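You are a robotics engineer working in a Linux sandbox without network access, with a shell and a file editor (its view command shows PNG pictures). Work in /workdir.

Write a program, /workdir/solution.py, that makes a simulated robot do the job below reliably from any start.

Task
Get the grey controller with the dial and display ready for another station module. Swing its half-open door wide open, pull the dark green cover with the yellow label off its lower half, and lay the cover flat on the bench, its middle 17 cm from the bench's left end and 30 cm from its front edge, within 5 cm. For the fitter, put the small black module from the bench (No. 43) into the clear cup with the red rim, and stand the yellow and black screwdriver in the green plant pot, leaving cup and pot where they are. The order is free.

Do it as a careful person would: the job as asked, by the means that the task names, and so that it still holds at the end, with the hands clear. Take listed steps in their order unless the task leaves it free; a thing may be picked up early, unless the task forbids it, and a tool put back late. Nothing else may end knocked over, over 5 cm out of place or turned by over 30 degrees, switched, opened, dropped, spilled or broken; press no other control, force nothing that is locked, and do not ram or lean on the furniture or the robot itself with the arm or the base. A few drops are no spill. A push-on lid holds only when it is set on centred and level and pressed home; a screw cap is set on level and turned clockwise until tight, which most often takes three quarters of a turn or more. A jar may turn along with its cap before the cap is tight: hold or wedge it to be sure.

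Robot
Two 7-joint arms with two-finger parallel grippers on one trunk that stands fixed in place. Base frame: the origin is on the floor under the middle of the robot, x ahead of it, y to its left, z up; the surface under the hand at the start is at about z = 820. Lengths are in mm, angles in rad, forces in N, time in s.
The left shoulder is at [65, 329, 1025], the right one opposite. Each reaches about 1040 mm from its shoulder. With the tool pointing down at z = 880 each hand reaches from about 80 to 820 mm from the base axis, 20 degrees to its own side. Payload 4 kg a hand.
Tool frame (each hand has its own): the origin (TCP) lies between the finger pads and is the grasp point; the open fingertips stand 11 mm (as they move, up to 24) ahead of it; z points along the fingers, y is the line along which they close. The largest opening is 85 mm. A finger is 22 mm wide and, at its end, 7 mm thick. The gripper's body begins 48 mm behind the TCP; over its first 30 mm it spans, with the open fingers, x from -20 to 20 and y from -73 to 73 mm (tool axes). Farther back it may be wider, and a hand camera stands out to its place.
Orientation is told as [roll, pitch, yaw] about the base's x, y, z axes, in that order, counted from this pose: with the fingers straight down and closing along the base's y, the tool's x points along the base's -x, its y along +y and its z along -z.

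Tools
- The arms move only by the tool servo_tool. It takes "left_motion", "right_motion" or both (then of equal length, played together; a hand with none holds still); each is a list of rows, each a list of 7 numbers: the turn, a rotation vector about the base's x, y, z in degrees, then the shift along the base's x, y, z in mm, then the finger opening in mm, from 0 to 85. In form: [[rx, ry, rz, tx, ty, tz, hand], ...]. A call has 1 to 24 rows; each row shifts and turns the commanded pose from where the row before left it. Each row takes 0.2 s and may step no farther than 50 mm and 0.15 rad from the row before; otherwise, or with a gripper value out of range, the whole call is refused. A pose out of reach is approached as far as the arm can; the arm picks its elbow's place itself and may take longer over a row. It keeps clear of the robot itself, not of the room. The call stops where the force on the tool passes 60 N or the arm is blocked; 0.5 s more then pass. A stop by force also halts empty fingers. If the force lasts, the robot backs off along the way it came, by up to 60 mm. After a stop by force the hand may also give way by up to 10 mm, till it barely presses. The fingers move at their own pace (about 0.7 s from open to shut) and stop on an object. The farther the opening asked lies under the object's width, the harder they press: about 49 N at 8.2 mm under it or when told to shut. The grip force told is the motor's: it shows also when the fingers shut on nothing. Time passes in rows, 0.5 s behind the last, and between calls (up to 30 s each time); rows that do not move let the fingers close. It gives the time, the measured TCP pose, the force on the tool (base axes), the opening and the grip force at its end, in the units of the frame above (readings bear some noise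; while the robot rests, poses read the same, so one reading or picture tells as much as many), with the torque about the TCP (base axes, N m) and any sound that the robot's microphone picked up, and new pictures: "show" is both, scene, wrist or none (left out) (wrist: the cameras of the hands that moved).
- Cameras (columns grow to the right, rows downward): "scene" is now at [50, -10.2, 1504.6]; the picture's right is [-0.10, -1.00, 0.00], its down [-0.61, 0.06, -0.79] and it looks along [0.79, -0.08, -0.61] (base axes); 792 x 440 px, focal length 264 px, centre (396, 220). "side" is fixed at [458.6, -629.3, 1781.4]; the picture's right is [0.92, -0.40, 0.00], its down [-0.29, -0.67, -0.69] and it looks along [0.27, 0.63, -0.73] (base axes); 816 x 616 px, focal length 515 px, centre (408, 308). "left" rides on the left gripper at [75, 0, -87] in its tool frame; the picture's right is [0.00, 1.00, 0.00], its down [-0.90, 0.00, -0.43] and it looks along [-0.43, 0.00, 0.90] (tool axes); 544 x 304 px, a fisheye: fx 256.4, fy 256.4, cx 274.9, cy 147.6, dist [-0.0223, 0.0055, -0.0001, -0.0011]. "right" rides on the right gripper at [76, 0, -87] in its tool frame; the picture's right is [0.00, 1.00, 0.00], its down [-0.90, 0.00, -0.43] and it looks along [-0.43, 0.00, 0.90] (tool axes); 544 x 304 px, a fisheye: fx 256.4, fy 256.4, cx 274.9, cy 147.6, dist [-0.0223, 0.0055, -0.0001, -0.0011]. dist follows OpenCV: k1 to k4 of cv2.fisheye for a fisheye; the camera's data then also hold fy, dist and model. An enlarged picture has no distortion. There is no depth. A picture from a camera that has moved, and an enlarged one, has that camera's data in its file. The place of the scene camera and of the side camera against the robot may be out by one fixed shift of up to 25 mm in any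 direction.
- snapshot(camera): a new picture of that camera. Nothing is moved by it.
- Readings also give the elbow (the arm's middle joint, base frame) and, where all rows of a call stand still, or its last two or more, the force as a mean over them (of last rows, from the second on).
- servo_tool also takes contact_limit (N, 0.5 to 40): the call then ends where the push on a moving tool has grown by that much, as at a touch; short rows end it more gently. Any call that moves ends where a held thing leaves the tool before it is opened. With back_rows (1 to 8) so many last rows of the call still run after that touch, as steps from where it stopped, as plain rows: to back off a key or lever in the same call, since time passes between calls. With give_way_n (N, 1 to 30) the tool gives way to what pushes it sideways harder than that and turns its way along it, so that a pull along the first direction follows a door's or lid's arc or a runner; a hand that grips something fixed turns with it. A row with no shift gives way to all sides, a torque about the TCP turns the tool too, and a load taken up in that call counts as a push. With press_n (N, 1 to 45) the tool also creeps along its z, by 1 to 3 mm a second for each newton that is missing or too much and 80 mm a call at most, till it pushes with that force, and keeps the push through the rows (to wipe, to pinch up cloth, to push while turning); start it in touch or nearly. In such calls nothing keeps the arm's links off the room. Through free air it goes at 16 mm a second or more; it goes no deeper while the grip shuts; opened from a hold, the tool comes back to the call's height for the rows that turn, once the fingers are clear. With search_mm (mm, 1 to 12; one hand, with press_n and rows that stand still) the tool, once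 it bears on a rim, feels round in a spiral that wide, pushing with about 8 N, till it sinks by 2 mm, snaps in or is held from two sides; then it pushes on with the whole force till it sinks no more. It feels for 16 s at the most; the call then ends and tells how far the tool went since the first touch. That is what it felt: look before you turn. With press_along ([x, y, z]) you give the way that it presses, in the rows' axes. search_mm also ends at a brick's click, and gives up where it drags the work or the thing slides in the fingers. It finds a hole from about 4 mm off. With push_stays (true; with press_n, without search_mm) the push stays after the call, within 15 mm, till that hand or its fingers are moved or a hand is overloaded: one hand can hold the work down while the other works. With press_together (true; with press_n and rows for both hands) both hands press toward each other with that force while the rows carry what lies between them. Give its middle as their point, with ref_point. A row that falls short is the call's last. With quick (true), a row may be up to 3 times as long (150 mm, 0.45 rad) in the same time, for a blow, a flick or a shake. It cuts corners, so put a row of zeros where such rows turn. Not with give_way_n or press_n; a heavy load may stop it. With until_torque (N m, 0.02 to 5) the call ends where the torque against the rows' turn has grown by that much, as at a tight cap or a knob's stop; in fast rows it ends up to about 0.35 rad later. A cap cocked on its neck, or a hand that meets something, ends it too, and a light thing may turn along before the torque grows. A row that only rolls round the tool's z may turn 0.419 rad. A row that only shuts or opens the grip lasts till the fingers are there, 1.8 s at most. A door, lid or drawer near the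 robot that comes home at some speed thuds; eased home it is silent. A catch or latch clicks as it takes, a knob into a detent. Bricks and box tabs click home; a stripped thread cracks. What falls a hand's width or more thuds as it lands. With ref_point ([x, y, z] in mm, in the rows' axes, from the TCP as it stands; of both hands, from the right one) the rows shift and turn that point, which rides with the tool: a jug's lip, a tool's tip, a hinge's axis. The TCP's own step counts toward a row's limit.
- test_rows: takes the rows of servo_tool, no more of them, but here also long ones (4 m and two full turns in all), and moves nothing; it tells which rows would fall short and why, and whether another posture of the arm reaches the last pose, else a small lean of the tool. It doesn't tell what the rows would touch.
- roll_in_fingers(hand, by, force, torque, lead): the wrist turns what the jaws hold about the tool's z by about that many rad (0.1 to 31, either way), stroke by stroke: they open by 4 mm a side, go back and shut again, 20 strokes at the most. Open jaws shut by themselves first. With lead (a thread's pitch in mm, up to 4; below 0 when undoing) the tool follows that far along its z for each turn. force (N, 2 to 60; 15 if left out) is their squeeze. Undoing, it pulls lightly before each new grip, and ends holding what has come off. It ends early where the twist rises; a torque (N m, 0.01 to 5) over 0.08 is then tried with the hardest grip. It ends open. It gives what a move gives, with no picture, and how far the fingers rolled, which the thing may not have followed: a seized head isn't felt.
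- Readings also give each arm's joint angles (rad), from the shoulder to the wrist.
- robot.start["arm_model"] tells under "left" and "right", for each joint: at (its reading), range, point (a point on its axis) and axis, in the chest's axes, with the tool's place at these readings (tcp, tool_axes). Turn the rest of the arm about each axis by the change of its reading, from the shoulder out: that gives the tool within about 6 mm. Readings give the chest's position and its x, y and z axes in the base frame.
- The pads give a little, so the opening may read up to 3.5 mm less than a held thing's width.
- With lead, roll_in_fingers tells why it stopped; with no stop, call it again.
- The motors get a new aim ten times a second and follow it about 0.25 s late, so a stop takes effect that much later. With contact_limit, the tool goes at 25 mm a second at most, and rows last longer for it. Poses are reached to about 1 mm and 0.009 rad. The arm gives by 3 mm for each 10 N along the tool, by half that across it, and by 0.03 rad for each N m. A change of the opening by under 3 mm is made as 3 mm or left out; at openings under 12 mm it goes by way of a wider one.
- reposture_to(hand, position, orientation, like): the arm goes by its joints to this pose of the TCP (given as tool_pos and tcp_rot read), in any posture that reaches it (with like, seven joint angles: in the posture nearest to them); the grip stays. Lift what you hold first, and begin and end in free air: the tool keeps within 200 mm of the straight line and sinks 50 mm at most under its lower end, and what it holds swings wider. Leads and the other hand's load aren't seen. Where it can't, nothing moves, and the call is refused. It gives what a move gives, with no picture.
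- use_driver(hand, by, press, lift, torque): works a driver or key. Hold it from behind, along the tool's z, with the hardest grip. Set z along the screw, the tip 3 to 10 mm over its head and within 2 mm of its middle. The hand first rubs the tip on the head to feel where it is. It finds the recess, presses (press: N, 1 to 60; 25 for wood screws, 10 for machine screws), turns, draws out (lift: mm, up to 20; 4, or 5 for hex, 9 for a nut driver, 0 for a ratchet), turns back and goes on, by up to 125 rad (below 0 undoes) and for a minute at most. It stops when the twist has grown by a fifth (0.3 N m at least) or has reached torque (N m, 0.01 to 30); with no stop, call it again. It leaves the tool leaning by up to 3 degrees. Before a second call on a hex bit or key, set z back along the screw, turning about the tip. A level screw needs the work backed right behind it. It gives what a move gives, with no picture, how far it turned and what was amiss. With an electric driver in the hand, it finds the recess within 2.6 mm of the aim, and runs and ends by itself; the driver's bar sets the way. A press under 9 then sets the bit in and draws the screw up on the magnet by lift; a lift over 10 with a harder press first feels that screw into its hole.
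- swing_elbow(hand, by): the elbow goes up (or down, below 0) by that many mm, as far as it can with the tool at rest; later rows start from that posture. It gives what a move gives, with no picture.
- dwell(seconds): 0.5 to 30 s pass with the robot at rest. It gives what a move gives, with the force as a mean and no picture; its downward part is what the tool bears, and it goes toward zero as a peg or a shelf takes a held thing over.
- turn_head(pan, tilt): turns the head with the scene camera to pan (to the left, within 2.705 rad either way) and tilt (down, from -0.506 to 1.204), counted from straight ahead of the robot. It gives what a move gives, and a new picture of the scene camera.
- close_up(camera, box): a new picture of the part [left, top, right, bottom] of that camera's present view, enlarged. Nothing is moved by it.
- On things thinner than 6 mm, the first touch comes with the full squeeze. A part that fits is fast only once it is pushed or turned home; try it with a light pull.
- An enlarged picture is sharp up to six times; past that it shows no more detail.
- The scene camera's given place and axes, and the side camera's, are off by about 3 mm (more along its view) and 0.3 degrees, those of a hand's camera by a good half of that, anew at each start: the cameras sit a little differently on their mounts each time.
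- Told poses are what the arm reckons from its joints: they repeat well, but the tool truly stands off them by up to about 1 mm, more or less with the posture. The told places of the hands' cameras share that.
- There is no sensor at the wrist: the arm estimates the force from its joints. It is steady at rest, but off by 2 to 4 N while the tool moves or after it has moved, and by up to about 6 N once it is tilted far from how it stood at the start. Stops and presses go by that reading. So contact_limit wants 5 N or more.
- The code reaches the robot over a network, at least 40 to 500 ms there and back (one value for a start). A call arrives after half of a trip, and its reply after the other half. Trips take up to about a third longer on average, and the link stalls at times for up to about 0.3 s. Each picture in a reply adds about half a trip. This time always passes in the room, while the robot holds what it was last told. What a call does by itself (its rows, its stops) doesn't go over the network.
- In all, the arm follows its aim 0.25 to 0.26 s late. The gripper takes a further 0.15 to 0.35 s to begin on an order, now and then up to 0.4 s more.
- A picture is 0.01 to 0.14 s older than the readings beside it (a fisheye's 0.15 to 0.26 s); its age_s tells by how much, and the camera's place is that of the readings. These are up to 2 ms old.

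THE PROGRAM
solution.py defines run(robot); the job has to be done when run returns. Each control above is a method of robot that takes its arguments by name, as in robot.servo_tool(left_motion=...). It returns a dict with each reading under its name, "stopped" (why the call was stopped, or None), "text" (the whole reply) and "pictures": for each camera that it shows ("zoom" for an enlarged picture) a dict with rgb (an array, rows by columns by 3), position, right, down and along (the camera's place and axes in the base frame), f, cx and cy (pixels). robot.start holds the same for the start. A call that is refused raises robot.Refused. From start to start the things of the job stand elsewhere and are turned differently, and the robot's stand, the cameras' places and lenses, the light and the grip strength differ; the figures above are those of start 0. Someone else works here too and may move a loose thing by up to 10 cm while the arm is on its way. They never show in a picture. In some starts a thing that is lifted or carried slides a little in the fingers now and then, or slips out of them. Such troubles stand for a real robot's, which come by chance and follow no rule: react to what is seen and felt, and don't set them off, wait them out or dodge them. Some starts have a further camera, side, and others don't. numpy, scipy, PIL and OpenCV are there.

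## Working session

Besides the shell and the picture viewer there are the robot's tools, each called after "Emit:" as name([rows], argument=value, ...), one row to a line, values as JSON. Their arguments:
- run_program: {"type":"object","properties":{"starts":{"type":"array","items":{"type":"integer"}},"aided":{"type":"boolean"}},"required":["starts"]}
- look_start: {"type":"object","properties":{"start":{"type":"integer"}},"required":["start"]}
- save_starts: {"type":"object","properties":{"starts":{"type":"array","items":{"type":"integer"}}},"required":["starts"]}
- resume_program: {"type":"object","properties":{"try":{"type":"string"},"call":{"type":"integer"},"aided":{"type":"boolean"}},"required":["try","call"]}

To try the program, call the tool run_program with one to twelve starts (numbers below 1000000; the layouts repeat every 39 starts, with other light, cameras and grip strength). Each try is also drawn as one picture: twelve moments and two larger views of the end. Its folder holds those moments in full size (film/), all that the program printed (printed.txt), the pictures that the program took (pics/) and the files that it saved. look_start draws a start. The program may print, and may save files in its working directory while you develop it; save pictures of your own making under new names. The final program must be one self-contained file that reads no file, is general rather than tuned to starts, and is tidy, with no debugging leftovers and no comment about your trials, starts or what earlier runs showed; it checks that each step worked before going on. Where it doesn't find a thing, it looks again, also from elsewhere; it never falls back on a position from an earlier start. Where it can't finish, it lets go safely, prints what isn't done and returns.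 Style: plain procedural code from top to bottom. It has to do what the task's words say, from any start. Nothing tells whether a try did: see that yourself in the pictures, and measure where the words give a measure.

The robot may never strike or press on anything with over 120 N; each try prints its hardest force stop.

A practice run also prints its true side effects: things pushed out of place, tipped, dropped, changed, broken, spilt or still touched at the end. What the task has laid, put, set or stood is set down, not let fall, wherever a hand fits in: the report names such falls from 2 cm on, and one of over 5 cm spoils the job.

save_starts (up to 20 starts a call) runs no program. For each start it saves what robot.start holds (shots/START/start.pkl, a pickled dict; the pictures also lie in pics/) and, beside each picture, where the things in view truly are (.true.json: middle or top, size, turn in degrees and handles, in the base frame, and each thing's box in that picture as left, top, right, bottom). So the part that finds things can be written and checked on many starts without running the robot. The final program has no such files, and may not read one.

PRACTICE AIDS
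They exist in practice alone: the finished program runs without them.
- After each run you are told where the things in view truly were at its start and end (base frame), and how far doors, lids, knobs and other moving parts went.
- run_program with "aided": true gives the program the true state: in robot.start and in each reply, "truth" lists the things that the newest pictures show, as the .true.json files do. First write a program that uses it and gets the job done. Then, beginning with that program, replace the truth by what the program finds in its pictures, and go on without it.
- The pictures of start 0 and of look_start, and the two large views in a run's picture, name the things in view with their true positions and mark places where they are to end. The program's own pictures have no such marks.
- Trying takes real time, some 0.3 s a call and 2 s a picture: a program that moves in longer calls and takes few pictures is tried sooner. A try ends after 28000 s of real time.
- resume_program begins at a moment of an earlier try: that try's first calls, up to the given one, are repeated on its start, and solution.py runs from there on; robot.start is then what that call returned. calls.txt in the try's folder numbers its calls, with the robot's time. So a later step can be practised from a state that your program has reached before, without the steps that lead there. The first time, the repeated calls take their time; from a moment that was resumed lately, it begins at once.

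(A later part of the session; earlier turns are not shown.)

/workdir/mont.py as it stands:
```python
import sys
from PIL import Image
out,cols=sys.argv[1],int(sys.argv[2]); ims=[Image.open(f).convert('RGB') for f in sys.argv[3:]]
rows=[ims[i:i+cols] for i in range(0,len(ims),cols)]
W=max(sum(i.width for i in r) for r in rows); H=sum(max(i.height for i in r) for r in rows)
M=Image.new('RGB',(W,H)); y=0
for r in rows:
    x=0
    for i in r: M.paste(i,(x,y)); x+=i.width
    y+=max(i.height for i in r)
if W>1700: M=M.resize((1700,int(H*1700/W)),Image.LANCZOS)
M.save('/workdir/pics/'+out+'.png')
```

Emit:
run_program(starts=[195,196,197,198,199,200,201,202,203,204])

```text
start 195: the program ran to its end; ended at 289 s after 136 calls; force stops 0; side effects: none; picture: runs/019_start195/film.png
truly, at the start (base frame, mm): controller door middle [825.0, 49.0, 1277.0], turned to 80.0 degrees (shut 0.0, open 165.0); terminal cover middle [974.0, -130.0, 1224.0], turned -90.0 degrees; bench top top [665.0, -580.0, 820.0], turned -90.0 degrees; station module middle [713.0, -25.0, 837.0], turned -82.0 degrees; catch cup middle [663.0, -176.0, 868.0], turned -84.0 degrees; flat screwdriver middle [437.0, -43.0, 835.0], turned 135.0 degrees; plastic plant pot middle [546.0, -331.0, 880.0], turned -71.0 degrees
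truly, at the end (base frame, mm): controller door middle [942.0, 208.0, 1277.0], turned to 161.3 degrees (shut 0.0, open 165.0); terminal cover middle [588.0, 17.0, 829.0], turned -90.0 degrees; bench top top [665.0, -580.0, 820.0], turned -90.0 degrees; station module middle [667.0, -177.0, 841.0], turned 10.0 degrees; catch cup middle [665.0, -176.0, 868.0], turned -85.0 degrees; flat screwdriver middle [564.0, -296.0, 926.0], turned -121.0 degrees; plastic plant pot middle [546.0, -331.0, 880.0], turned -71.0 degrees; insulating tape middle [400.0, -900.0, 829.0], turned -90.0 degrees; sponge middle [430.0, -700.0, 836.0]
truly, parts that move: controller door turns from 0 (shut) to 165 (open) degrees: 80 at the start, 80 to 161.3 on the way, 161.3 at the end; station one bleed lever turns from 0 (shut) to 90 (open) degrees: 0 at the start, 0 to 0 on the way, 0 at the end; drip timer door turns from 0 (shut) to 115 (open) degrees: 0 at the start, 0 to 0 on the way, 0 at the end; controller dial turns from 0 (shut) to 315 (open) degrees: 0 at the start, 0 to 0 on the way, 0 at the end; receiver antenna turns from 0 (shut) to 90 (open) degrees: 0 at the start, 0 to 0 on the way, 0 at the end; controller start button slides from 0 (shut) to 2 (open) mm: -0 at the start, -0 to -0 on the way, -0 at the end; next button slides from 0 (shut) to 2 (open) mm: -0 at the start, -0 to -0 on the way, -0 at the end; program slider slides from 0 (shut) to 20 (open) mm: 0 at the start, 0 to 0 on the way, 0 at the end
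All done.

start 196: the program ran to its end; ended at 285 s after 123 calls; force stops 0; side effects: none; picture: runs/019_start196/film.png
truly, at the start (base frame, mm): controller door middle [725.0, 99.0, 1277.0], turned to 80.0 degrees (shut 0.0, open 165.0); terminal cover middle [874.0, -80.0, 1224.0], turned -90.0 degrees; bench top top [565.0, -530.0, 820.0], turned -90.0 degrees; station module middle [613.0, 25.0, 837.0], turned -82.0 degrees; catch cup middle [596.0, 135.0, 868.0], turned 45.0 degrees; flat screwdriver middle [306.0, -97.0, 835.0], turned 21.0 degrees; plastic plant pot middle [430.0, -283.0, 880.0], turned 85.0 degrees; door latch middle [603.0, 84.0, 1258.0], turned to 0.0 degrees (shut 90.0, open 0.0); block battery middle [616.0, -299.0, 828.0], turned -70.0 degrees; sponge middle [330.0, -650.0, 836.0]
truly, at the end (base frame, mm): controller door middle [837.0, 256.0, 1277.0], turned to 159.4 degrees (shut 0.0, open 165.0); terminal cover middle [490.0, 66.0, 829.0], turned -74.0 degrees; bench top top [565.0, -530.0, 820.0], turned -90.0 degrees; station module middle [598.0, 139.0, 841.0], turned 173.0 degrees; catch cup middle [592.0, 140.0, 868.0], turned 43.0 degrees; flat screwdriver middle [448.0, -249.0, 925.0], turned -116.0 degrees; plastic plant pot middle [430.0, -283.0, 880.0], turned 85.0 degrees; insulating tape middle [300.0, -850.0, 829.0], turned -90.0 degrees; sponge middle [330.0, -650.0, 836.0]; pipe offcut middle [500.0, -810.0, 828.0], turned -60.0 degrees; cross screwdriver middle [270.0, -1100.0, 835.0], turned -90.0 degrees; barbed elbow middle [487.0, -952.0, 831.0], turned -90.0 degrees
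truly, parts that move: controller door turns from 0 (shut) to 165 (open) degrees: 80 at the start, 80 to 159.4 on the way, 159.4 at the end; door latch turns from 90 (shut) to 0 (open) degrees: 0 at the start, 0 to 0 on the way, 0 at the end; drip timer door turns from 0 (shut) to 115 (open) degrees: 0 at the start, 0 to 0 on the way, 0 at the end; station one bleed lever turns from 0 (shut) to 90 (open) degrees: 0 at the start, 0 to 0 on the way, 0 at the end; controller dial turns from 0 (shut) to 315 (open) degrees: 0 at the start, 0 to 0 on the way, 0 at the end; controller start button slides from 0 (shut) to 2 (open) mm: -0 at the start, -0 to -0 on the way, -0 at the end; receiver antenna turns from 0 (shut) to 90 (open) degrees: 0 at the start, 0 to 0 on the way, 0 at the end; program slider slides from 0 (shut) to 20 (open) mm: 0 at the start, 0 to 0 on the way, 0 at the end
All done.

start 197: the program ran to its end; ended at 263 s after 123 calls; force stops 0; side effects: none; picture: runs/019_start197/film.png
truly, at the start (base frame, mm): controller door middle [725.0, 149.0, 1277.0], turned to 80.0 degrees (shut 0.0, open 165.0); terminal cover middle [874.0, -30.0, 1224.0], turned -90.0 degrees; bench top top [565.0, -480.0, 820.0], turned -90.0 degrees; station module middle [613.0, 75.0, 837.0], turned -82.0 degrees; catch cup middle [489.0, -86.0, 868.0], turned 157.0 degrees; flat screwdriver middle [289.0, -230.0, 835.0], turned -90.0 degrees; plastic plant pot middle [602.0, -465.0, 880.0], turned -78.0 degrees; door latch middle [603.0, 134.0, 1258.0], turned to 0.0 degrees (shut 90.0, open 0.0); block battery middle [616.0, -249.0, 828.0], turned -70.0 degrees; sponge middle [330.0, -600.0, 836.0]
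truly, at the end (base frame, mm): controller door middle [838.0, 307.0, 1277.0], turned to 159.6 degrees (shut 0.0, open 165.0); terminal cover middle [482.0, 115.0, 829.0], turned -90.0 degrees; bench top top [565.0, -480.0, 820.0], turned -90.0 degrees; station module middle [492.0, -78.0, 841.0], turned 168.0 degrees; catch cup middle [491.0, -82.0, 868.0], turned 159.0 degrees; flat screwdriver middle [642.0, -470.0, 927.0], turned -179.0 degrees; plastic plant pot middle [602.0, -465.0, 880.0], turned -78.0 degrees; insulating tape middle [300.0, -800.0, 829.0], turned -90.0 degrees; sponge middle [330.0, -600.0, 836.0]; cross screwdriver middle [270.0, -1050.0, 835.0], turned -90.0 degrees; barbed elbow middle [487.0, -902.0, 831.0], turned -90.0 degrees; pipe offcut middle [500.0, -760.0, 828.0], turned -60.0 degrees; barbed tee middle [487.0, -968.0, 831.0], turned -90.0 degrees
truly, parts that move: controller door turns from 0 (shut) to 165 (open) degrees: 80 at the start, 80 to 159.6 on the way, 159.6 at the end; door latch turns from 90 (shut) to 0 (open) degrees: 0 at the start, 0 to 0 on the way, 0 at the end; drip timer door turns from 0 (shut) to 115 (open) degrees: 0 at the start, 0 to 0 on the way, 0 at the end; controller dial turns from 0 (shut) to 315 (open) degrees: 0 at the start, 0 to 0 on the way, 0 at the end; controller start button slides from 0 (shut) to 2 (open) mm: -0 at the start, -0 to -0 on the way, -0 at the end; station one bleed lever turns from 0 (shut) to 90 (open) degrees: 0 at the start, 0 to 0 on the way, 0 at the end; next button slides from 0 (shut) to 2 (open) mm: -0 at the start, -0 to -0 on the way, -0 at the end; program slider slides from 0 (shut) to 20 (open) mm: 0 at the start, 0 to 0 on the way, 0 at the end
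All done.

start 198: the program ran to its end; ended at 261 s after 125 calls; force stops 0; side effects: none; picture: runs/019_start198/film.png
truly, at the start (base frame, mm): controller door middle [775.0, 199.0, 1277.0], turned to 80.0 degrees (shut 0.0, open 165.0); terminal cover middle [924.0, 20.0, 1224.0], turned -90.0 degrees; bench top top [615.0, -430.0, 820.0], turned -90.0 degrees; station module middle [663.0, 125.0, 837.0], turned -82.0 degrees; catch cup middle [659.0, 239.0, 868.0], turned 138.0 degrees; flat screwdriver middle [482.0, 83.0, 835.0], turned 83.0 degrees; plastic plant pot middle [529.0, -407.0, 880.0], turned 138.0 degrees; door latch middle [653.0, 184.0, 1258.0], turned to 0.0 degrees (shut 90.0, open 0.0); sponge middle [380.0, -550.0, 836.0]; block battery middle [666.0, -199.0, 828.0], turned -70.0 degrees
truly, at the end (base frame, mm): controller door middle [887.0, 357.0, 1277.0], turned to 159.5 degrees (shut 0.0, open 165.0); terminal cover middle [542.0, 165.0, 829.0], turned -90.0 degrees; bench top top [615.0, -430.0, 820.0], turned -90.0 degrees; station module middle [658.0, 243.0, 841.0], turned 170.0 degrees; catch cup middle [658.0, 240.0, 868.0], turned 138.0 degrees; flat screwdriver middle [547.0, -373.0, 927.0], turned -122.0 degrees; plastic plant pot middle [529.0, -407.0, 880.0], turned 138.0 degrees; insulating tape middle [350.0, -750.0, 829.0], turned -90.0 degrees; cross screwdriver middle [320.0, -1000.0, 835.0], turned -90.0 degrees; sponge middle [380.0, -550.0, 836.0]; barbed elbow middle [537.0, -852.0, 831.0], turned -90.0 degrees
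truly, parts that move: controller door turns from 0 (shut) to 165 (open) degrees: 80 at the start, 80 to 159.5 on the way, 159.5 at the end; door latch turns from 90 (shut) to 0 (open) degrees: 0 at the start, 0 to 0 on the way, 0 at the end; station one bleed lever turns from 0 (shut) to 90 (open) degrees: 0 at the start, 0 to 0 on the way, 0 at the end; drip timer door turns from 0 (shut) to 115 (open) degrees: 0 at the start, 0 to 0 on the way, 0 at the end; controller dial turns from 0 (shut) to 315 (open) degrees: 0 at the start, 0 to 0 on the way, 0 at the end; receiver antenna turns from 0 (shut) to 90 (open) degrees: 0 at the start, 0 to 0 on the way, 0 at the end; controller start button slides from 0 (shut) to 2 (open) mm: -0 at the start, -0 to -0 on the way, -0 at the end; next button slides from 0 (shut) to 2 (open) mm: -0 at the start, -0 to -0 on the way, -0 at the end
All done.

start 199: the program ran to its end; ended at 342 s after 145 calls; force stops 0; side effects: none; picture: runs/019_start199/film.png
truly, at the start (base frame, mm): controller door middle [775.0, 149.0, 1277.0], turned to 80.0 degrees (shut 0.0, open 165.0); terminal cover middle [924.0, -30.0, 1224.0], turned -90.0 degrees; bench top top [615.0, -480.0, 820.0], turned -90.0 degrees; station module middle [663.0, 75.0, 837.0], turned -82.0 degrees; catch cup middle [706.0, -155.0, 868.0], turned 32.0 degrees; flat screwdriver middle [332.0, 139.0, 835.0], turned 49.0 degrees; plastic plant pot middle [612.0, -419.0, 880.0], turned -12.0 degrees; door latch middle [653.0, 134.0, 1258.0], turned to 0.0 degrees (shut 90.0, open 0.0); sponge middle [380.0, -600.0, 836.0]; block battery middle [666.0, -249.0, 828.0], turned -70.0 degrees
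truly, at the end (base frame, mm): controller door middle [889.0, 307.0, 1277.0], turned to 160.1 degrees (shut 0.0, open 165.0); terminal cover middle [537.0, 121.0, 829.0], turned -90.0 degrees; bench top top [615.0, -480.0, 820.0], turned -90.0 degrees; station module middle [724.0, -195.0, 835.0], turned 150.0 degrees; catch cup middle [722.0, -193.0, 868.0], turned 6.0 degrees; flat screwdriver middle [650.0, -421.0, 926.0], turned -177.0 degrees; plastic plant pot middle [611.0, -419.0, 880.0], turned -13.0 degrees; insulating tape middle [350.0, -800.0, 829.0], turned -90.0 degrees; sponge middle [380.0, -600.0, 836.0]; cross screwdriver middle [320.0, -1050.0, 835.0], turned -90.0 degrees
truly, parts that move: controller door turns from 0 (shut) to 165 (open) degrees: 80 at the start, 80 to 160.1 on the way, 160.1 at the end; door latch turns from 90 (shut) to 0 (open) degrees: 0 at the start, 0 to 0 on the way, 0 at the end; drip timer door turns from 0 (shut) to 115 (open) degrees: 0 at the start, 0 to 0 on the way, 0 at the end; station one bleed lever turns from 0 (shut) to 90 (open) degrees: 0 at the start, 0 to 0 on the way, 0 at the end; rain bypass switch slides from 0 (shut) to 13 (open) mm: -0 at the start, -0 to -0 on the way, -0 at the end; controller dial turns from 0 (shut) to 315 (open) degrees: 0 at the start, 0 to 0 on the way, 0 at the end; receiver antenna turns from 0 (shut) to 90 (open) degrees: 0 at the start, 0 to 0 on the way, 0 at the end; rain sensor test pin slides from 0 (shut) to 4 (open) mm: -0 at the start, -0 to -0 on the way, -0 at the end
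All done.

start 200: the program ran to its end; ended at 272 s after 126 calls; force stops 0; side effects: none; picture: runs/019_start200/film.png
truly, at the start (base frame, mm): controller door middle [725.0, 149.0, 1277.0], turned to 80.0 degrees (shut 0.0, open 165.0); terminal cover middle [874.0, -30.0, 1224.0], turned -90.0 degrees; bench top top [565.0, -480.0, 820.0], turned -90.0 degrees; station module middle [613.0, 75.0, 837.0], turned -82.0 degrees; catch cup middle [573.0, -13.0, 868.0], turned 122.0 degrees; flat screwdriver middle [390.0, 160.0, 835.0], turned 107.0 degrees; plastic plant pot middle [451.0, -339.0, 880.0], turned 44.0 degrees; door latch middle [603.0, 134.0, 1258.0], turned to 0.0 degrees (shut 90.0, open 0.0); block battery middle [616.0, -249.0, 828.0], turned -70.0 degrees; sponge middle [330.0, -600.0, 836.0]
truly, at the end (base frame, mm): controller door middle [839.0, 307.0, 1277.0], turned to 160.1 degrees (shut 0.0, open 165.0); terminal cover middle [485.0, 117.0, 829.0], turned -105.0 degrees; bench top top [565.0, -480.0, 820.0], turned -90.0 degrees; station module middle [573.0, -5.0, 841.0], turned -174.0 degrees; catch cup middle [574.0, -10.0, 868.0], turned 122.0 degrees; flat screwdriver middle [457.0, -322.0, 913.0], turned -119.0 degrees; plastic plant pot middle [450.0, -340.0, 880.0], turned 44.0 degrees; insulating tape middle [300.0, -800.0, 829.0], turned -90.0 degrees; sponge middle [330.0, -600.0, 836.0]; cross screwdriver middle [270.0, -1050.0, 835.0], turned -90.0 degrees; barbed elbow middle [487.0, -902.0, 831.0], turned -90.0 degrees; pipe offcut middle [500.0, -760.0, 828.0], turned -60.0 degrees; barbed tee middle [487.0, -968.0, 831.0], turned -90.0 degrees
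truly, parts that move: controller door turns from 0 (shut) to 165 (open) degrees: 80 at the start, 80 to 160.1 on the way, 160.1 at the end; door latch turns from 90 (shut) to 0 (open) degrees: 0 at the start, 0 to 0 on the way, 0 at the end; drip timer door turns from 0 (shut) to 115 (open) degrees: 0 at the start, 0 to 0 on the way, 0 at the end; controller dial turns from 0 (shut) to 315 (open) degrees: 0 at the start, 0 to 0 on the way, 0 at the end; rain bypass switch slides from 0 (shut) to 13 (open) mm: -0 at the start, -0 to -0 on the way, -0 at the end; controller start button slides from 0 (shut) to 2 (open) mm: -0 at the start, -0 to -0 on the way, -0 at the end; receiver antenna turns from 0 (shut) to 90 (open) degrees: 0 at the start, 0 to 0 on the way, 0 at the end; station one bleed lever turns from 0 (shut) to 90 (open) degrees: 0 at the start, 0 to 0 on the way, 0 at the end
All done.

start 201: the program ran to its end; ended at 310 s after 133 calls; force stops 0; side effects: none; picture: runs/019_start201/film.png
truly, at the start (base frame, mm): controller door middle [725.0, 199.0, 1277.0], turned to 80.0 degrees (shut 0.0, open 165.0); terminal cover middle [874.0, 20.0, 1224.0], turned -90.0 degrees; bench top top [565.0, -430.0, 820.0], turned -90.0 degrees; station module middle [613.0, 125.0, 837.0], turned -82.0 degrees; catch cup middle [628.0, -92.0, 868.0], turned -144.0 degrees; flat screwdriver middle [295.0, 174.0, 835.0], turned 37.0 degrees; plastic plant pot middle [463.0, -142.0, 880.0], turned -113.0 degrees; door latch middle [603.0, 184.0, 1258.0], turned to 0.0 degrees (shut 90.0, open 0.0); sponge middle [330.0, -550.0, 836.0]; block battery middle [616.0, -199.0, 828.0], turned -70.0 degrees; catch cup middle [655.0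, -560.0, 868.0], turned -90.0 degrees
truly, at the end (base frame, mm): controller door middle [839.0, 357.0, 1277.0], turned to 160.4 degrees (shut 0.0, open 165.0); terminal cover middle [490.0, 168.0, 829.0], turned -90.0 degrees; bench top top [565.0, -430.0, 820.0], turned -90.0 degrees; station module middle [633.0, -86.0, 841.0], turned 135.0 degrees; catch cup middle [631.0, -90.0, 868.0], turned -145.0 degrees; flat screwdriver middle [463.0, -102.0, 926.0], turned -84.0 degrees; plastic plant pot middle [463.0, -142.0, 880.0], turned -113.0 degrees; insulating tape middle [300.0, -750.0, 829.0], turned -90.0 degrees; cross screwdriver middle [270.0, -1000.0, 835.0], turned -90.0 degrees; sponge middle [330.0, -550.0, 836.0]; barbed elbow middle [487.0, -852.0, 831.0], turned -90.0 degrees; barbed tee middle [487.0, -918.0, 831.0], turned -90.0 degrees; pipe offcut middle [500.0, -710.0, 828.0], turned -60.0 degrees; samples tray middle [510.0, -890.0, 840.0], turned -90.0 degrees
truly, parts that move: controller door turns from 0 (shut) to 165 (open) degrees: 80 at the start, 80 to 160.4 on the way, 160.4 at the end; door latch turns from 90 (shut) to 0 (open) degrees: 0 at the start, 0 to 0 on the way, 0 at the end; drip timer door turns from 0 (shut) to 115 (open) degrees: 0 at the start, 0 to 0 on the way, 0 at the end; station one bleed lever turns from 0 (shut) to 90 (open) degrees: 0 at the start, 0 to 0 on the way, 0 at the end; controller dial turns from 0 (shut) to 315 (open) degrees: 0 at the start, 0 to 0 on the way, 0 at the end; station three bleed lever turns from 0 (shut) to 90 (open) degrees: 0 at the start, 0 to 0 on the way, 0 at the end; receiver antenna turns from 0 (shut) to 90 (open) degrees: 0 at the start, 0 to 0 on the way, 0 at the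 end; rain sensor test pin slides from 0 (shut) to 4 (open) mm: -0 at the start, -0 to -0 on the way, -0 at the end
All done.

start 202: the program ran to its end; ended at 275 s after 130 calls; force stops 0; side effects: none; picture: runs/019_start202/film.png
truly, at the start (base frame, mm): controller door middle [725.0, 149.0, 1277.0], turned to 80.0 degrees (shut 0.0, open 165.0); terminal cover middle [874.0, -30.0, 1224.0], turned -90.0 degrees; bench top top [565.0, -480.0, 820.0], turned -90.0 degrees; station module middle [613.0, 75.0, 837.0], turned -82.0 degrees; catch cup middle [533.0, -62.0, 868.0], turned -65.0 degrees; flat screwdriver middle [334.0, 39.0, 835.0], turned -37.0 degrees; plastic plant pot middle [483.0, -280.0, 880.0], turned 177.0 degrees; door latch middle [603.0, 134.0, 1258.0], turned to 0.0 degrees (shut 90.0, open 0.0); block battery middle [616.0, -249.0, 828.0], turned -70.0 degrees; sponge middle [330.0, -600.0, 836.0]
truly, at the end (base frame, mm): controller door middle [841.0, 307.0, 1277.0], turned to 161.0 degrees (shut 0.0, open 165.0); terminal cover middle [495.0, 116.0, 829.0], turned -90.0 degrees; bench top top [565.0, -480.0, 820.0], turned -90.0 degrees; station module middle [536.0, -57.0, 841.0], turned -176.0 degrees; catch cup middle [535.0, -59.0, 868.0], turned -65.0 degrees; flat screwdriver middle [505.0, -244.0, 927.0], turned -127.0 degrees; plastic plant pot middle [485.0, -278.0, 880.0], turned 178.0 degrees; insulating tape middle [300.0, -800.0, 829.0], turned -90.0 degrees; sponge middle [330.0, -600.0, 836.0]; cross screwdriver middle [270.0, -1050.0, 835.0], turned -90.0 degrees; barbed elbow middle [487.0, -902.0, 831.0], turned -90.0 degrees; pipe offcut middle [500.0, -760.0, 828.0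], turned -60.0 degrees; barbed tee middle [487.0, -968.0, 831.0], turned -90.0 degrees
truly, parts that move: controller door turns from 0 (shut) to 165 (open) degrees: 80 at the start, 80 to 161 on the way, 161 at the end; door latch turns from 90 (shut) to 0 (open) degrees: 0 at the start, 0 to 0 on the way, 0 at the end; drip timer door turns from 0 (shut) to 115 (open) degrees: 0 at the start, 0 to 0 on the way, 0 at the end; controller dial turns from 0 (shut) to 315 (open) degrees: 0 at the start, 0 to 0 on the way, 0 at the end; rain bypass switch slides from 0 (shut) to 13 (open) mm: -0 at the start, -0 to -0 on the way, -0 at the end; station one bleed lever turns from 0 (shut) to 90 (open) degrees: 0 at the start, 0 to 0 on the way, 0 at the end; receiver antenna turns from 0 (shut) to 90 (open) degrees: 0 at the start, 0 to 0 on the way, 0 at the end; controller start button slides from 0 (shut) to 2 (open) mm: -0 at the start, -0 to -0 on the way, -0 at the end
All done.

start 203: the program ran to its end; ended at 276 s after 127 calls; force stops 0; side effects: none; picture: runs/019_start203/film.png
truly, at the start (base frame, mm): controller door middle [725.0, 149.0, 1277.0], turned to 80.0 degrees (shut 0.0, open 165.0); terminal cover middle [874.0, -30.0, 1224.0], turned -90.0 degrees; bench top top [565.0, -480.0, 820.0], turned -90.0 degrees; station module middle [613.0, 75.0, 837.0], turned -82.0 degrees; catch cup middle [529.0, -51.0, 868.0], turned 154.0 degrees; flat screwdriver middle [309.0, 161.0, 835.0], turned 93.0 degrees; plastic plant pot middle [484.0, -259.0, 880.0], turned 34.0 degrees; door latch middle [603.0, 134.0, 1258.0], turned to 0.0 degrees (shut 90.0, open 0.0); block battery middle [616.0, -249.0, 828.0],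 turned -70.0 degrees; sponge middle [330.0, -600.0, 836.0]
truly, at the end (base frame, mm): controller door middle [840.0, 307.0, 1277.0], turned to 160.5 degrees (shut 0.0, open 165.0); terminal cover middle [491.0, 117.0, 829.0], turned -90.0 degrees; bench top top [565.0, -480.0, 820.0], turned -90.0 degrees; station module middle [522.0, -50.0, 841.0], turned -178.0 degrees; catch cup middle [528.0, -49.0, 868.0], turned 153.0 degrees; flat screwdriver middle [486.0, -220.0, 926.0], turned -92.0 degrees; plastic plant pot middle [484.0, -259.0, 880.0], turned 34.0 degrees; insulating tape middle [300.0, -800.0, 829.0], turned -90.0 degrees; sponge middle [330.0, -600.0, 836.0]; cross screwdriver middle [270.0, -1050.0, 835.0], turned -90.0 degrees; barbed elbow middle [487.0, -902.0, 831.0], turned -90.0 degrees; pipe offcut middle [500.0, -760.0, 828.0], turned -60.0 degrees; barbed tee middle [487.0, -968.0, 831.0], turned -90.0 degrees
truly, parts that move: controller door turns from 0 (shut) to 165 (open) degrees: 80 at the start, 80 to 160.5 on the way, 160.5 at the end; door latch turns from 90 (shut) to 0 (open) degrees: 0 at the start, 0 to 0 on the way, 0 at the end; drip timer door turns from 0 (shut) to 115 (open) degrees: 0 at the start, 0 to 0 on the way, 0 at the end; controller dial turns from 0 (shut) to 315 (open) degrees: 0 at the start, 0 to 0 on the way, 0 at the end; station one bleed lever turns from 0 (shut) to 90 (open) degrees: 0 at the start, 0 to 0 on the way, 0 at the end; controller start button slides from 0 (shut) to 2 (open) mm: -0 at the start, -0 to -0 on the way, -0 at the end; receiver antenna turns from 0 (shut) to 90 (open) degrees: 0 at the start, 0 to 0 on the way, 0 at the end; next button slides from 0 (shut) to 2 (open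) mm: -0 at the start, -0 to -0 on the way, -0 at the end
All done.

start 204: the program ran to its end; ended at 338 s after 142 calls; force stops 0; side effects: none; picture: runs/019_start204/film.png
truly, at the start (base frame, mm): controller door middle [775.0, 199.0, 1277.0], turned to 80.0 degrees (shut 0.0, open 165.0); terminal cover middle [924.0, 20.0, 1224.0], turned -90.0 degrees; bench top top [615.0, -430.0, 820.0], turned -90.0 degrees; station module middle [663.0, 125.0, 837.0], turned -82.0 degrees; catch cup middle [632.0, -105.0, 868.0], turned 173.0 degrees; flat screwdriver middle [402.0, 225.0, 835.0], turned 46.0 degrees; plastic plant pot middle [499.0, -373.0, 880.0], turned 167.0 degrees; door latch middle [653.0, 184.0, 1258.0], turned to 0.0 degrees (shut 90.0, open 0.0); sponge middle [380.0, -550.0, 836.0]; block battery middle [666.0, -199.0, 828.0], turned -70.0 degrees
truly, at the end (base frame, mm): controller door middle [891.0, 357.0, 1277.0], turned to 160.8 degrees (shut 0.0, open 165.0); terminal cover middle [542.0, 168.0, 829.0], turned -90.0 degrees; bench top top [615.0, -430.0, 820.0], turned -90.0 degrees; station module middle [633.0, -109.0, 841.0], turned -3.0 degrees; catch cup middle [634.0, -111.0, 868.0], turned 170.0 degrees; flat screwdriver middle [521.0, -341.0, 926.0], turned -124.0 degrees; plastic plant pot middle [499.0, -374.0, 880.0], turned 167.0 degrees; insulating tape middle [350.0, -750.0, 829.0], turned -90.0 degrees; cross screwdriver middle [320.0, -1000.0, 835.0], turned -90.0 degrees; sponge middle [380.0, -550.0, 836.0]; barbed elbow middle [537.0, -852.0, 831.0], turned -90.0 degrees
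truly, parts that move: controller door turns from 0 (shut) to 165 (open) degrees: 80 at the start, 80 to 160.8 on the way, 160.8 at the end; door latch turns from 90 (shut) to 0 (open) degrees: 0 at the start, 0 to 0 on the way, 0 at the end; drip timer door turns from 0 (shut) to 115 (open) degrees: 0 at the start, 0 to 0 on the way, 0 at the end; station one bleed lever turns from 0 (shut) to 90 (open) degrees: 0 at the start, 0 to 0 on the way, 0 at the end; controller dial turns from 0 (shut) to 315 (open) degrees: 0 at the start, 0 to 0 on the way, 0 at the end; controller start button slides from 0 (shut) to 2 (open) mm: -0 at the start, -0 to -0 on the way, -0 at the end; next button slides from 0 (shut) to 2 (open) mm: -0 at the start, -0 to -0 on the way, -0 at the end; program slider slides from 0 (shut) to 20 (open) mm: 0 at the start, 0 to 0 on the way, 0 at the end
All done.
```

```bash
cd /workdir && ls runs | tail -15 && cmp solution.py dev/final_v2.py && ls runs/019_start199 && cat runs/019_start199/printed.txt && cat runs/019_start204/printed.txt
```

```text
018_start35
018_start37
018_start38
018_start6
018_start9
019_start195
019_start196
019_start197
019_start198
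019_start199
019_start200
019_start201
019_start202
019_start203
019_start204
calls.txt
film
film.png
pics
printed.txt
solution.py
All done.
All done.
```

View /workdir/runs/019_start199/film.png

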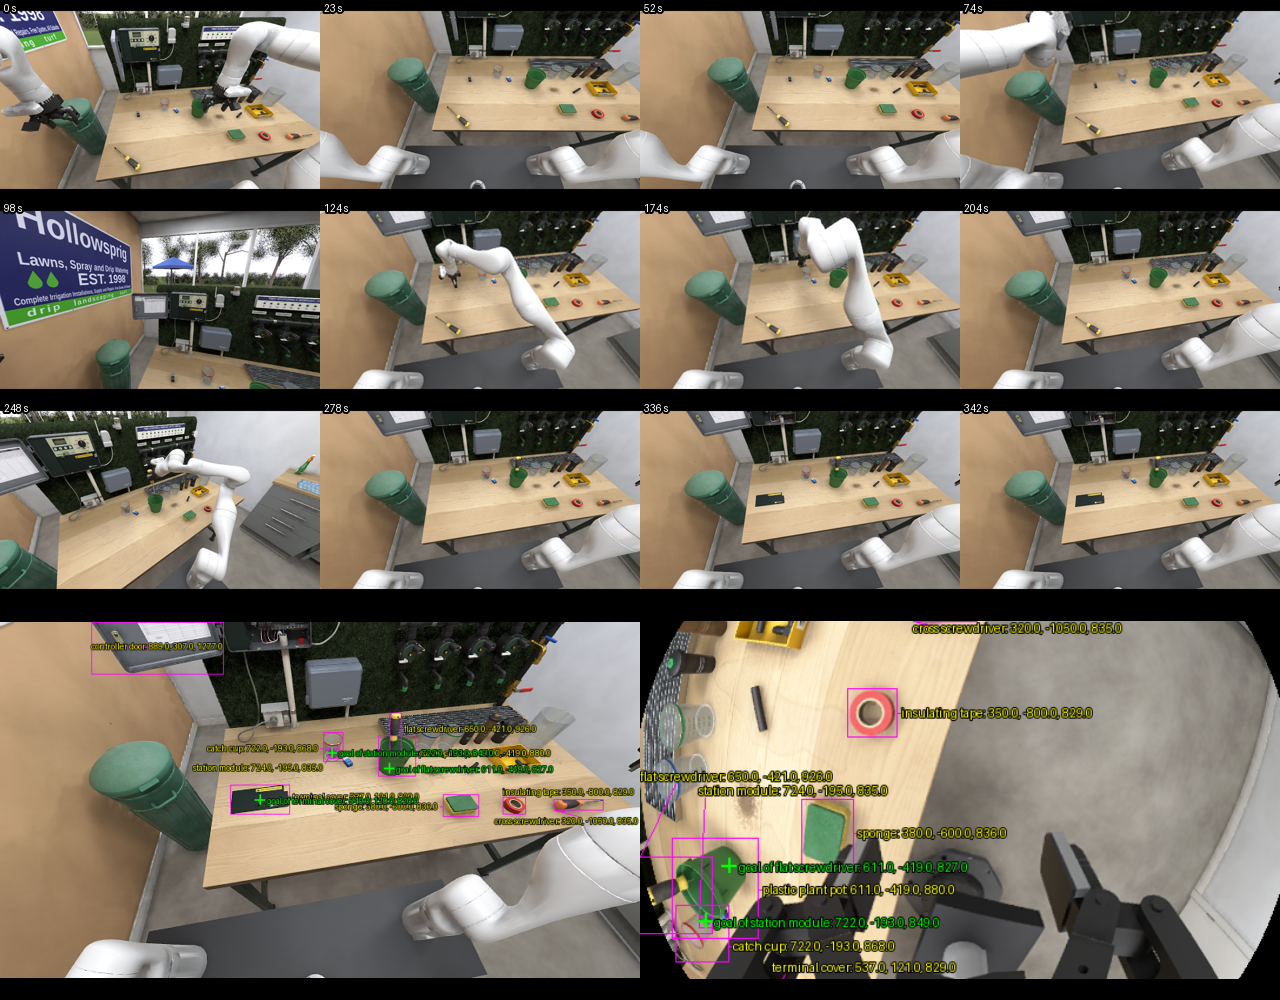

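```bash
cd /workdir && cut -c1-200 runs/019_start199/calls.txt | head -160; ls runs/019_start199/pics | grep png | tr '\n' ' '
```

```text
1 5.8 s reposture_to
2 9.6 s reposture_to
3 11.3 s reposture_to
4 17.5 s reposture_to
5 21.2 s reposture_to
6 22.6 s turn_head
7 24.7 s turn_head
8 25.0 s close_up
9 25.4 s close_up
10 29.4 s reposture_to
11 31.6 s reposture_to
12 32.8 s reposture_to
13 34.9 s servo_tool
14 36.7 s reposture_to
15 38.6 s reposture_to
16 38.8 s snapshot
17 39.2 s close_up
18 43.2 s reposture_to
19 45.9 s servo_tool
20 49.6 s reposture_to
21 50.8 s reposture_to
22 52.4 s turn_head
23 54.1 s turn_head
24 54.4 s close_up
25 61.9 s reposture_to
26 63.9 s reposture_to
27 66.6 s reposture_to
28 68.5 s servo_tool
29 74.1 s servo_tool
30 79.6 s servo_tool
31 81.7 s servo_tool
32 83.7 s servo_tool
33 87.8 s reposture_to
34 92.8 s reposture_to
35 96.5 s reposture_to
36 98.3 s turn_head
37 98.6 s close_up
38 100.6 s turn_head
39 100.9 s close_up
40 102.3 s close_up
41 109.9 s reposture_to
42 111.1 s reposture_to
43 114.0 s reposture_to
44 116.2 s servo_tool
45 118.3 s servo_tool
46 118.5 s snapshot
47 118.8 s close_up
48 121.0 s servo_tool
49 123.6 s servo_tool
50 125.3 s servo_tool
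51 126.6 s servo_tool
52 131.1 s servo_tool
53 132.9 s servo_tool
54 137.9 s reposture_to
55 141.2 s reposture_to
56 142.4 s turn_head
57 142.8 s close_up
58 144.2 s close_up
59 153.8 s reposture_to
60 155.1 s reposture_to
61 157.1 s reposture_to
62 158.9 s servo_tool
63 160.3 s servo_tool
64 160.5 s snapshot
65 160.8 s close_up
66 162.3 s servo_tool
67 165.0 s servo_tool
68 166.9 s servo_tool
69 168.4 s servo_tool
70 174.3 s servo_tool
71 178.0 s servo_tool
72 178.2 s snapshot
73 180.3 s servo_tool
74 184.4 s servo_tool
75 186.0 s servo_tool
76 190.2 s servo_tool
77 193.6 s reposture_to
78 199.7 s reposture_to
79 200.9 s turn_head
80 201.3 s close_up
81 203.7 s turn_head
82 204.0 s close_up
83 212.2 s reposture_to
84 215.0 s reposture_to
85 216.2 s reposture_to
86 219.3 s reposture_to
87 222.1 s reposture_to
88 223.9 s servo_tool
89 225.2 s servo_tool
90 225.5 s snapshot
91 227.4 s servo_tool
92 229.9 s servo_tool
93 231.9 s servo_tool
94 233.3 s servo_tool
95 239.0 s servo_tool
96 244.7 s servo_tool
97 246.5 s servo_tool
98 248.0 s turn_head
99 248.4 s close_up
100 250.2 s servo_tool
101 253.7 s servo_tool
102 255.2 s servo_tool
103 257.0 s servo_tool
104 260.0 s servo_tool
105 264.9 s reposture_to
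106 267.0 s servo_tool
107 271.6 s reposture_to
108 273.2 s turn_head
109 273.5 s close_up
110 276.1 s turn_head
111 276.4 s close_up
112 278.2 s turn_head
113 278.7 s close_up
114 287.3 s reposture_to
115 291.4 s reposture_to
116 293.2 s servo_tool
117 294.6 s servo_tool
118 294.8 s snapshot
119 295.2 s close_up
120 296.6 s servo_tool
121 299.7 s servo_tool
122 300.7 s servo_tool
123 302.4 s servo_tool
124 304.4 s servo_tool
125 307.9 s servo_tool
126 311.4 s servo_tool
127 314.4 s servo_tool
128 316.2 s servo_tool
129 317.7 s servo_tool
130 321.0 s servo_tool
131 325.0 s reposture_to
132 327.4 s reposture_to
133 329.1 s turn_head
134 329.4 s close_up
135 331.2 s turn_head
136 331.6 s close_up
137 333.9 s turn_head
138 334.2 s close_up
139 336.4 s turn_head
140 336.7 s close_up
141 339.2 s turn_head
142 339.6 s close_up
143 341.4 s turn_head
144 341.7 s close_up
000_left.png 000_right.png 000_scene.png 000_side.png 009_scene.png 010_scene.png 011_zoom.png 012_zoom.png 022_right.png 023_zoom.png 030_scene.png 031_scene.png 032_zoom.png 050_scene.png 051_zoom.png 052_scene.png 053_zoom.png 054_zoom.png 062_right.png 063_zoom.png 075_scene.png 076_zoom.png 077_zoom.png 084_right.png 085_zoom.png 094_right.png 103_scene.png 104_zoom.png 105_scene.png 106_zoom.png 115_right.png 125_scene.png 126_zoom.png 136_scene.png 137_zoom.png 138_scene.png 139_zoom.png 140_scene.png 141_zoom.png 147_left.png 148_zoom.png 163_scene.png 164_zoom.png 165_scene.png 166_zoom.png 167_scene.png 168_zoom.png 169_scene.png 170_zoom.png 171_scene.png 172_zoom.png 173_scene.png 174_zoom.png 
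```

```bash
cd /workdir && python3 mont.py m199 3 runs/019_start199/pics/{052_scene,053_zoom,054_zoom,062_right,063_zoom,075_scene,076_zoom,077_zoom,084_right,085_zoom,094_right,104_zoom}.png && grep -n "def " solution.py
```

```text
29:def unit(vector):
33:def heading(degrees):
38:def bearing(vector):
42:def turn(axis, degrees):
46:def axes_from(z, x):
52:def leaning(bearing_deg, tilt_deg, camera_side=1):
58:def backed(pose, distance):
62:def raised(pose, height):
66:def placed(points, pose):
71:def compose(pose, inner):
76:def relative(pose, other):
81:def apart(pose, other):
87:def block(low, high):
91:def level_grid(window, height):
96:def rings(*sections):
101:def solid(middle, half_size, yaw=0.0, radius=0.0):
106:def distance_to(shape, points):
115:def call(name, **arguments):
121:def reading(hand, name):
125:def tool_pose(hand):
130:def forward(hand, joints):
145:def inverse(hand, joints, places, axes, rounds):
159:def settled(joints):
164:def arm_balls(hand, joints):
176:def leeway(hand, joints, touching=()):
193:def rehearse(hand, joints, routes, touching=()):
217:def postures_for(hand, poses):
228:def hides(hand, joints, place):
235:def effort(hand, postures):
244:def choose(options, touching=(), busy_hand=None, watched=None):
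273:def way_between(hand, start, goal):
275:    def ways_through(vias):
295:def one_swing(hand, way):
304:def swing_along(hand, way):
327:def take_posture(hand, goal):
338:def move(hand, poses, pace=40.0, **options):
354:def grip(hand, opening):
363:def project(picture, points):
377:def sampled(picture, values, places):
382:def sight_line(picture, pixel):
388:def learn_colour_casts(places):
399:def corrected(picture, camera):
405:def look(camera):
409:def face(point):
417:def enlarge(camera, picture, points):
427:def ramp(values, none, full):
431:def tints(picture):
461:def from_above(picture, tint, window, height):
467:def patches(mask, least=1):
473:def tidied(mask, gap, thinnest):
481:def footprint(places):
487:def covered(picture, sums, points):
499:def share_of(picture, tint, points):
505:def fit_outline(picture, parts, pose_of, guesses, steps):
512:    def shares(values):
515:    def misfit(values):
550:def around(place, reach):
554:def find_bench(picture):
568:def find_free_spots(picture, window):
575:def cover_marks(picture):
586:def outline_measures(pixels):
593:def guess_covers(picture, axes):
609:def find_cover(picture, guess):
611:    def pose_of(values):
614:    def misfit(values, seen):
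627:def find_laid_cover(picture, window):
644:def door_pose(mount, angle):
650:def find_door(picture, mount):
654:    def border(margin):
659:    def contrast(angle):
668:def find_cup(picture, window):
678:def find_pot(picture, window):
691:def find_screwdriver(picture, window, pot=None):
693:    def lying(values):
696:    def standing(values):
727:def guess_modules(picture, window):
734:def find_module(picture, guess):
743:        def pose_of(values):
756:def on_bench(from_front, from_left, height=0.0):
760:def bench_yaw():
764:def work_area(farthest=870):
770:def remember(name, pose):
782:def remember_fixtures(door_angle, door_margin=25):
790:def park():
792:    def parked(hand):
801:def reach(options, touching=(), watched=None):
819:def first_found(finds):
823:def head_close_up(place, half_size):
827:def look_for_bench():
831:def look_for_mount():
844:def controller_views(mount):
855:def get_bearings():
883:def views():
895:def look_for_module(camera, picture, overview):
911:def survey(*names):
940:def holding(hand):
944:def ease_to(hand, pose, distance, limit=8):
952:def let_go(hand, opening, away):
959:def downward(pose):
964:def neighbours(name, points):
970:def finger_room(name, hold, opening):
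978:def carry_route(name, grasp, start, goal):
994:def deliver(name, hand, grasp, endings, touching=(), watched=None):
1003:def deliver_to(vessel, finder, name, hand, grasp, endings, touching=()):
1020:def onto_free_spot(name, grasp):
1031:def approach(name, holds, endings, refind, touching=(), watched=None):
1034:    def options(endings):
1067:def from_under_rims(name):
1076:def pick_up(name, hand, grasp, widths):
1087:def set_down(hand):
1097:def put_aside(name, hand, grasp):
1105:def is_in(name, vessel, radius):
1112:def door_is_open():
1124:def door_sweeps(first_angle):
1135:def open_door():
1148:def module_is_in_cup():
1153:def module_holds(pose):
1165:def into_cup(grasp):
1176:def refind_module(hand, pose):
1181:def put_module_in_cup():
1198:def screwdriver_is_in_pot():
1203:def screwdriver_holds(pose):
1212:def by_handle(grasp):
1216:def into_pot(grasp):
1228:def refind_screwdriver(hand, pose):
1232:def stand_screwdriver_in_pot():
1249:def cover_goal():
1253:def cover_is_laid():
1265:def cover_holds(pose):
1279:def onto_goal(grasp):
1291:def refind_cover(hand, pose):
1295:def lay_cover():
1327:def see_to(is_done, attempt, *needed):
1338:def run(robot):
```

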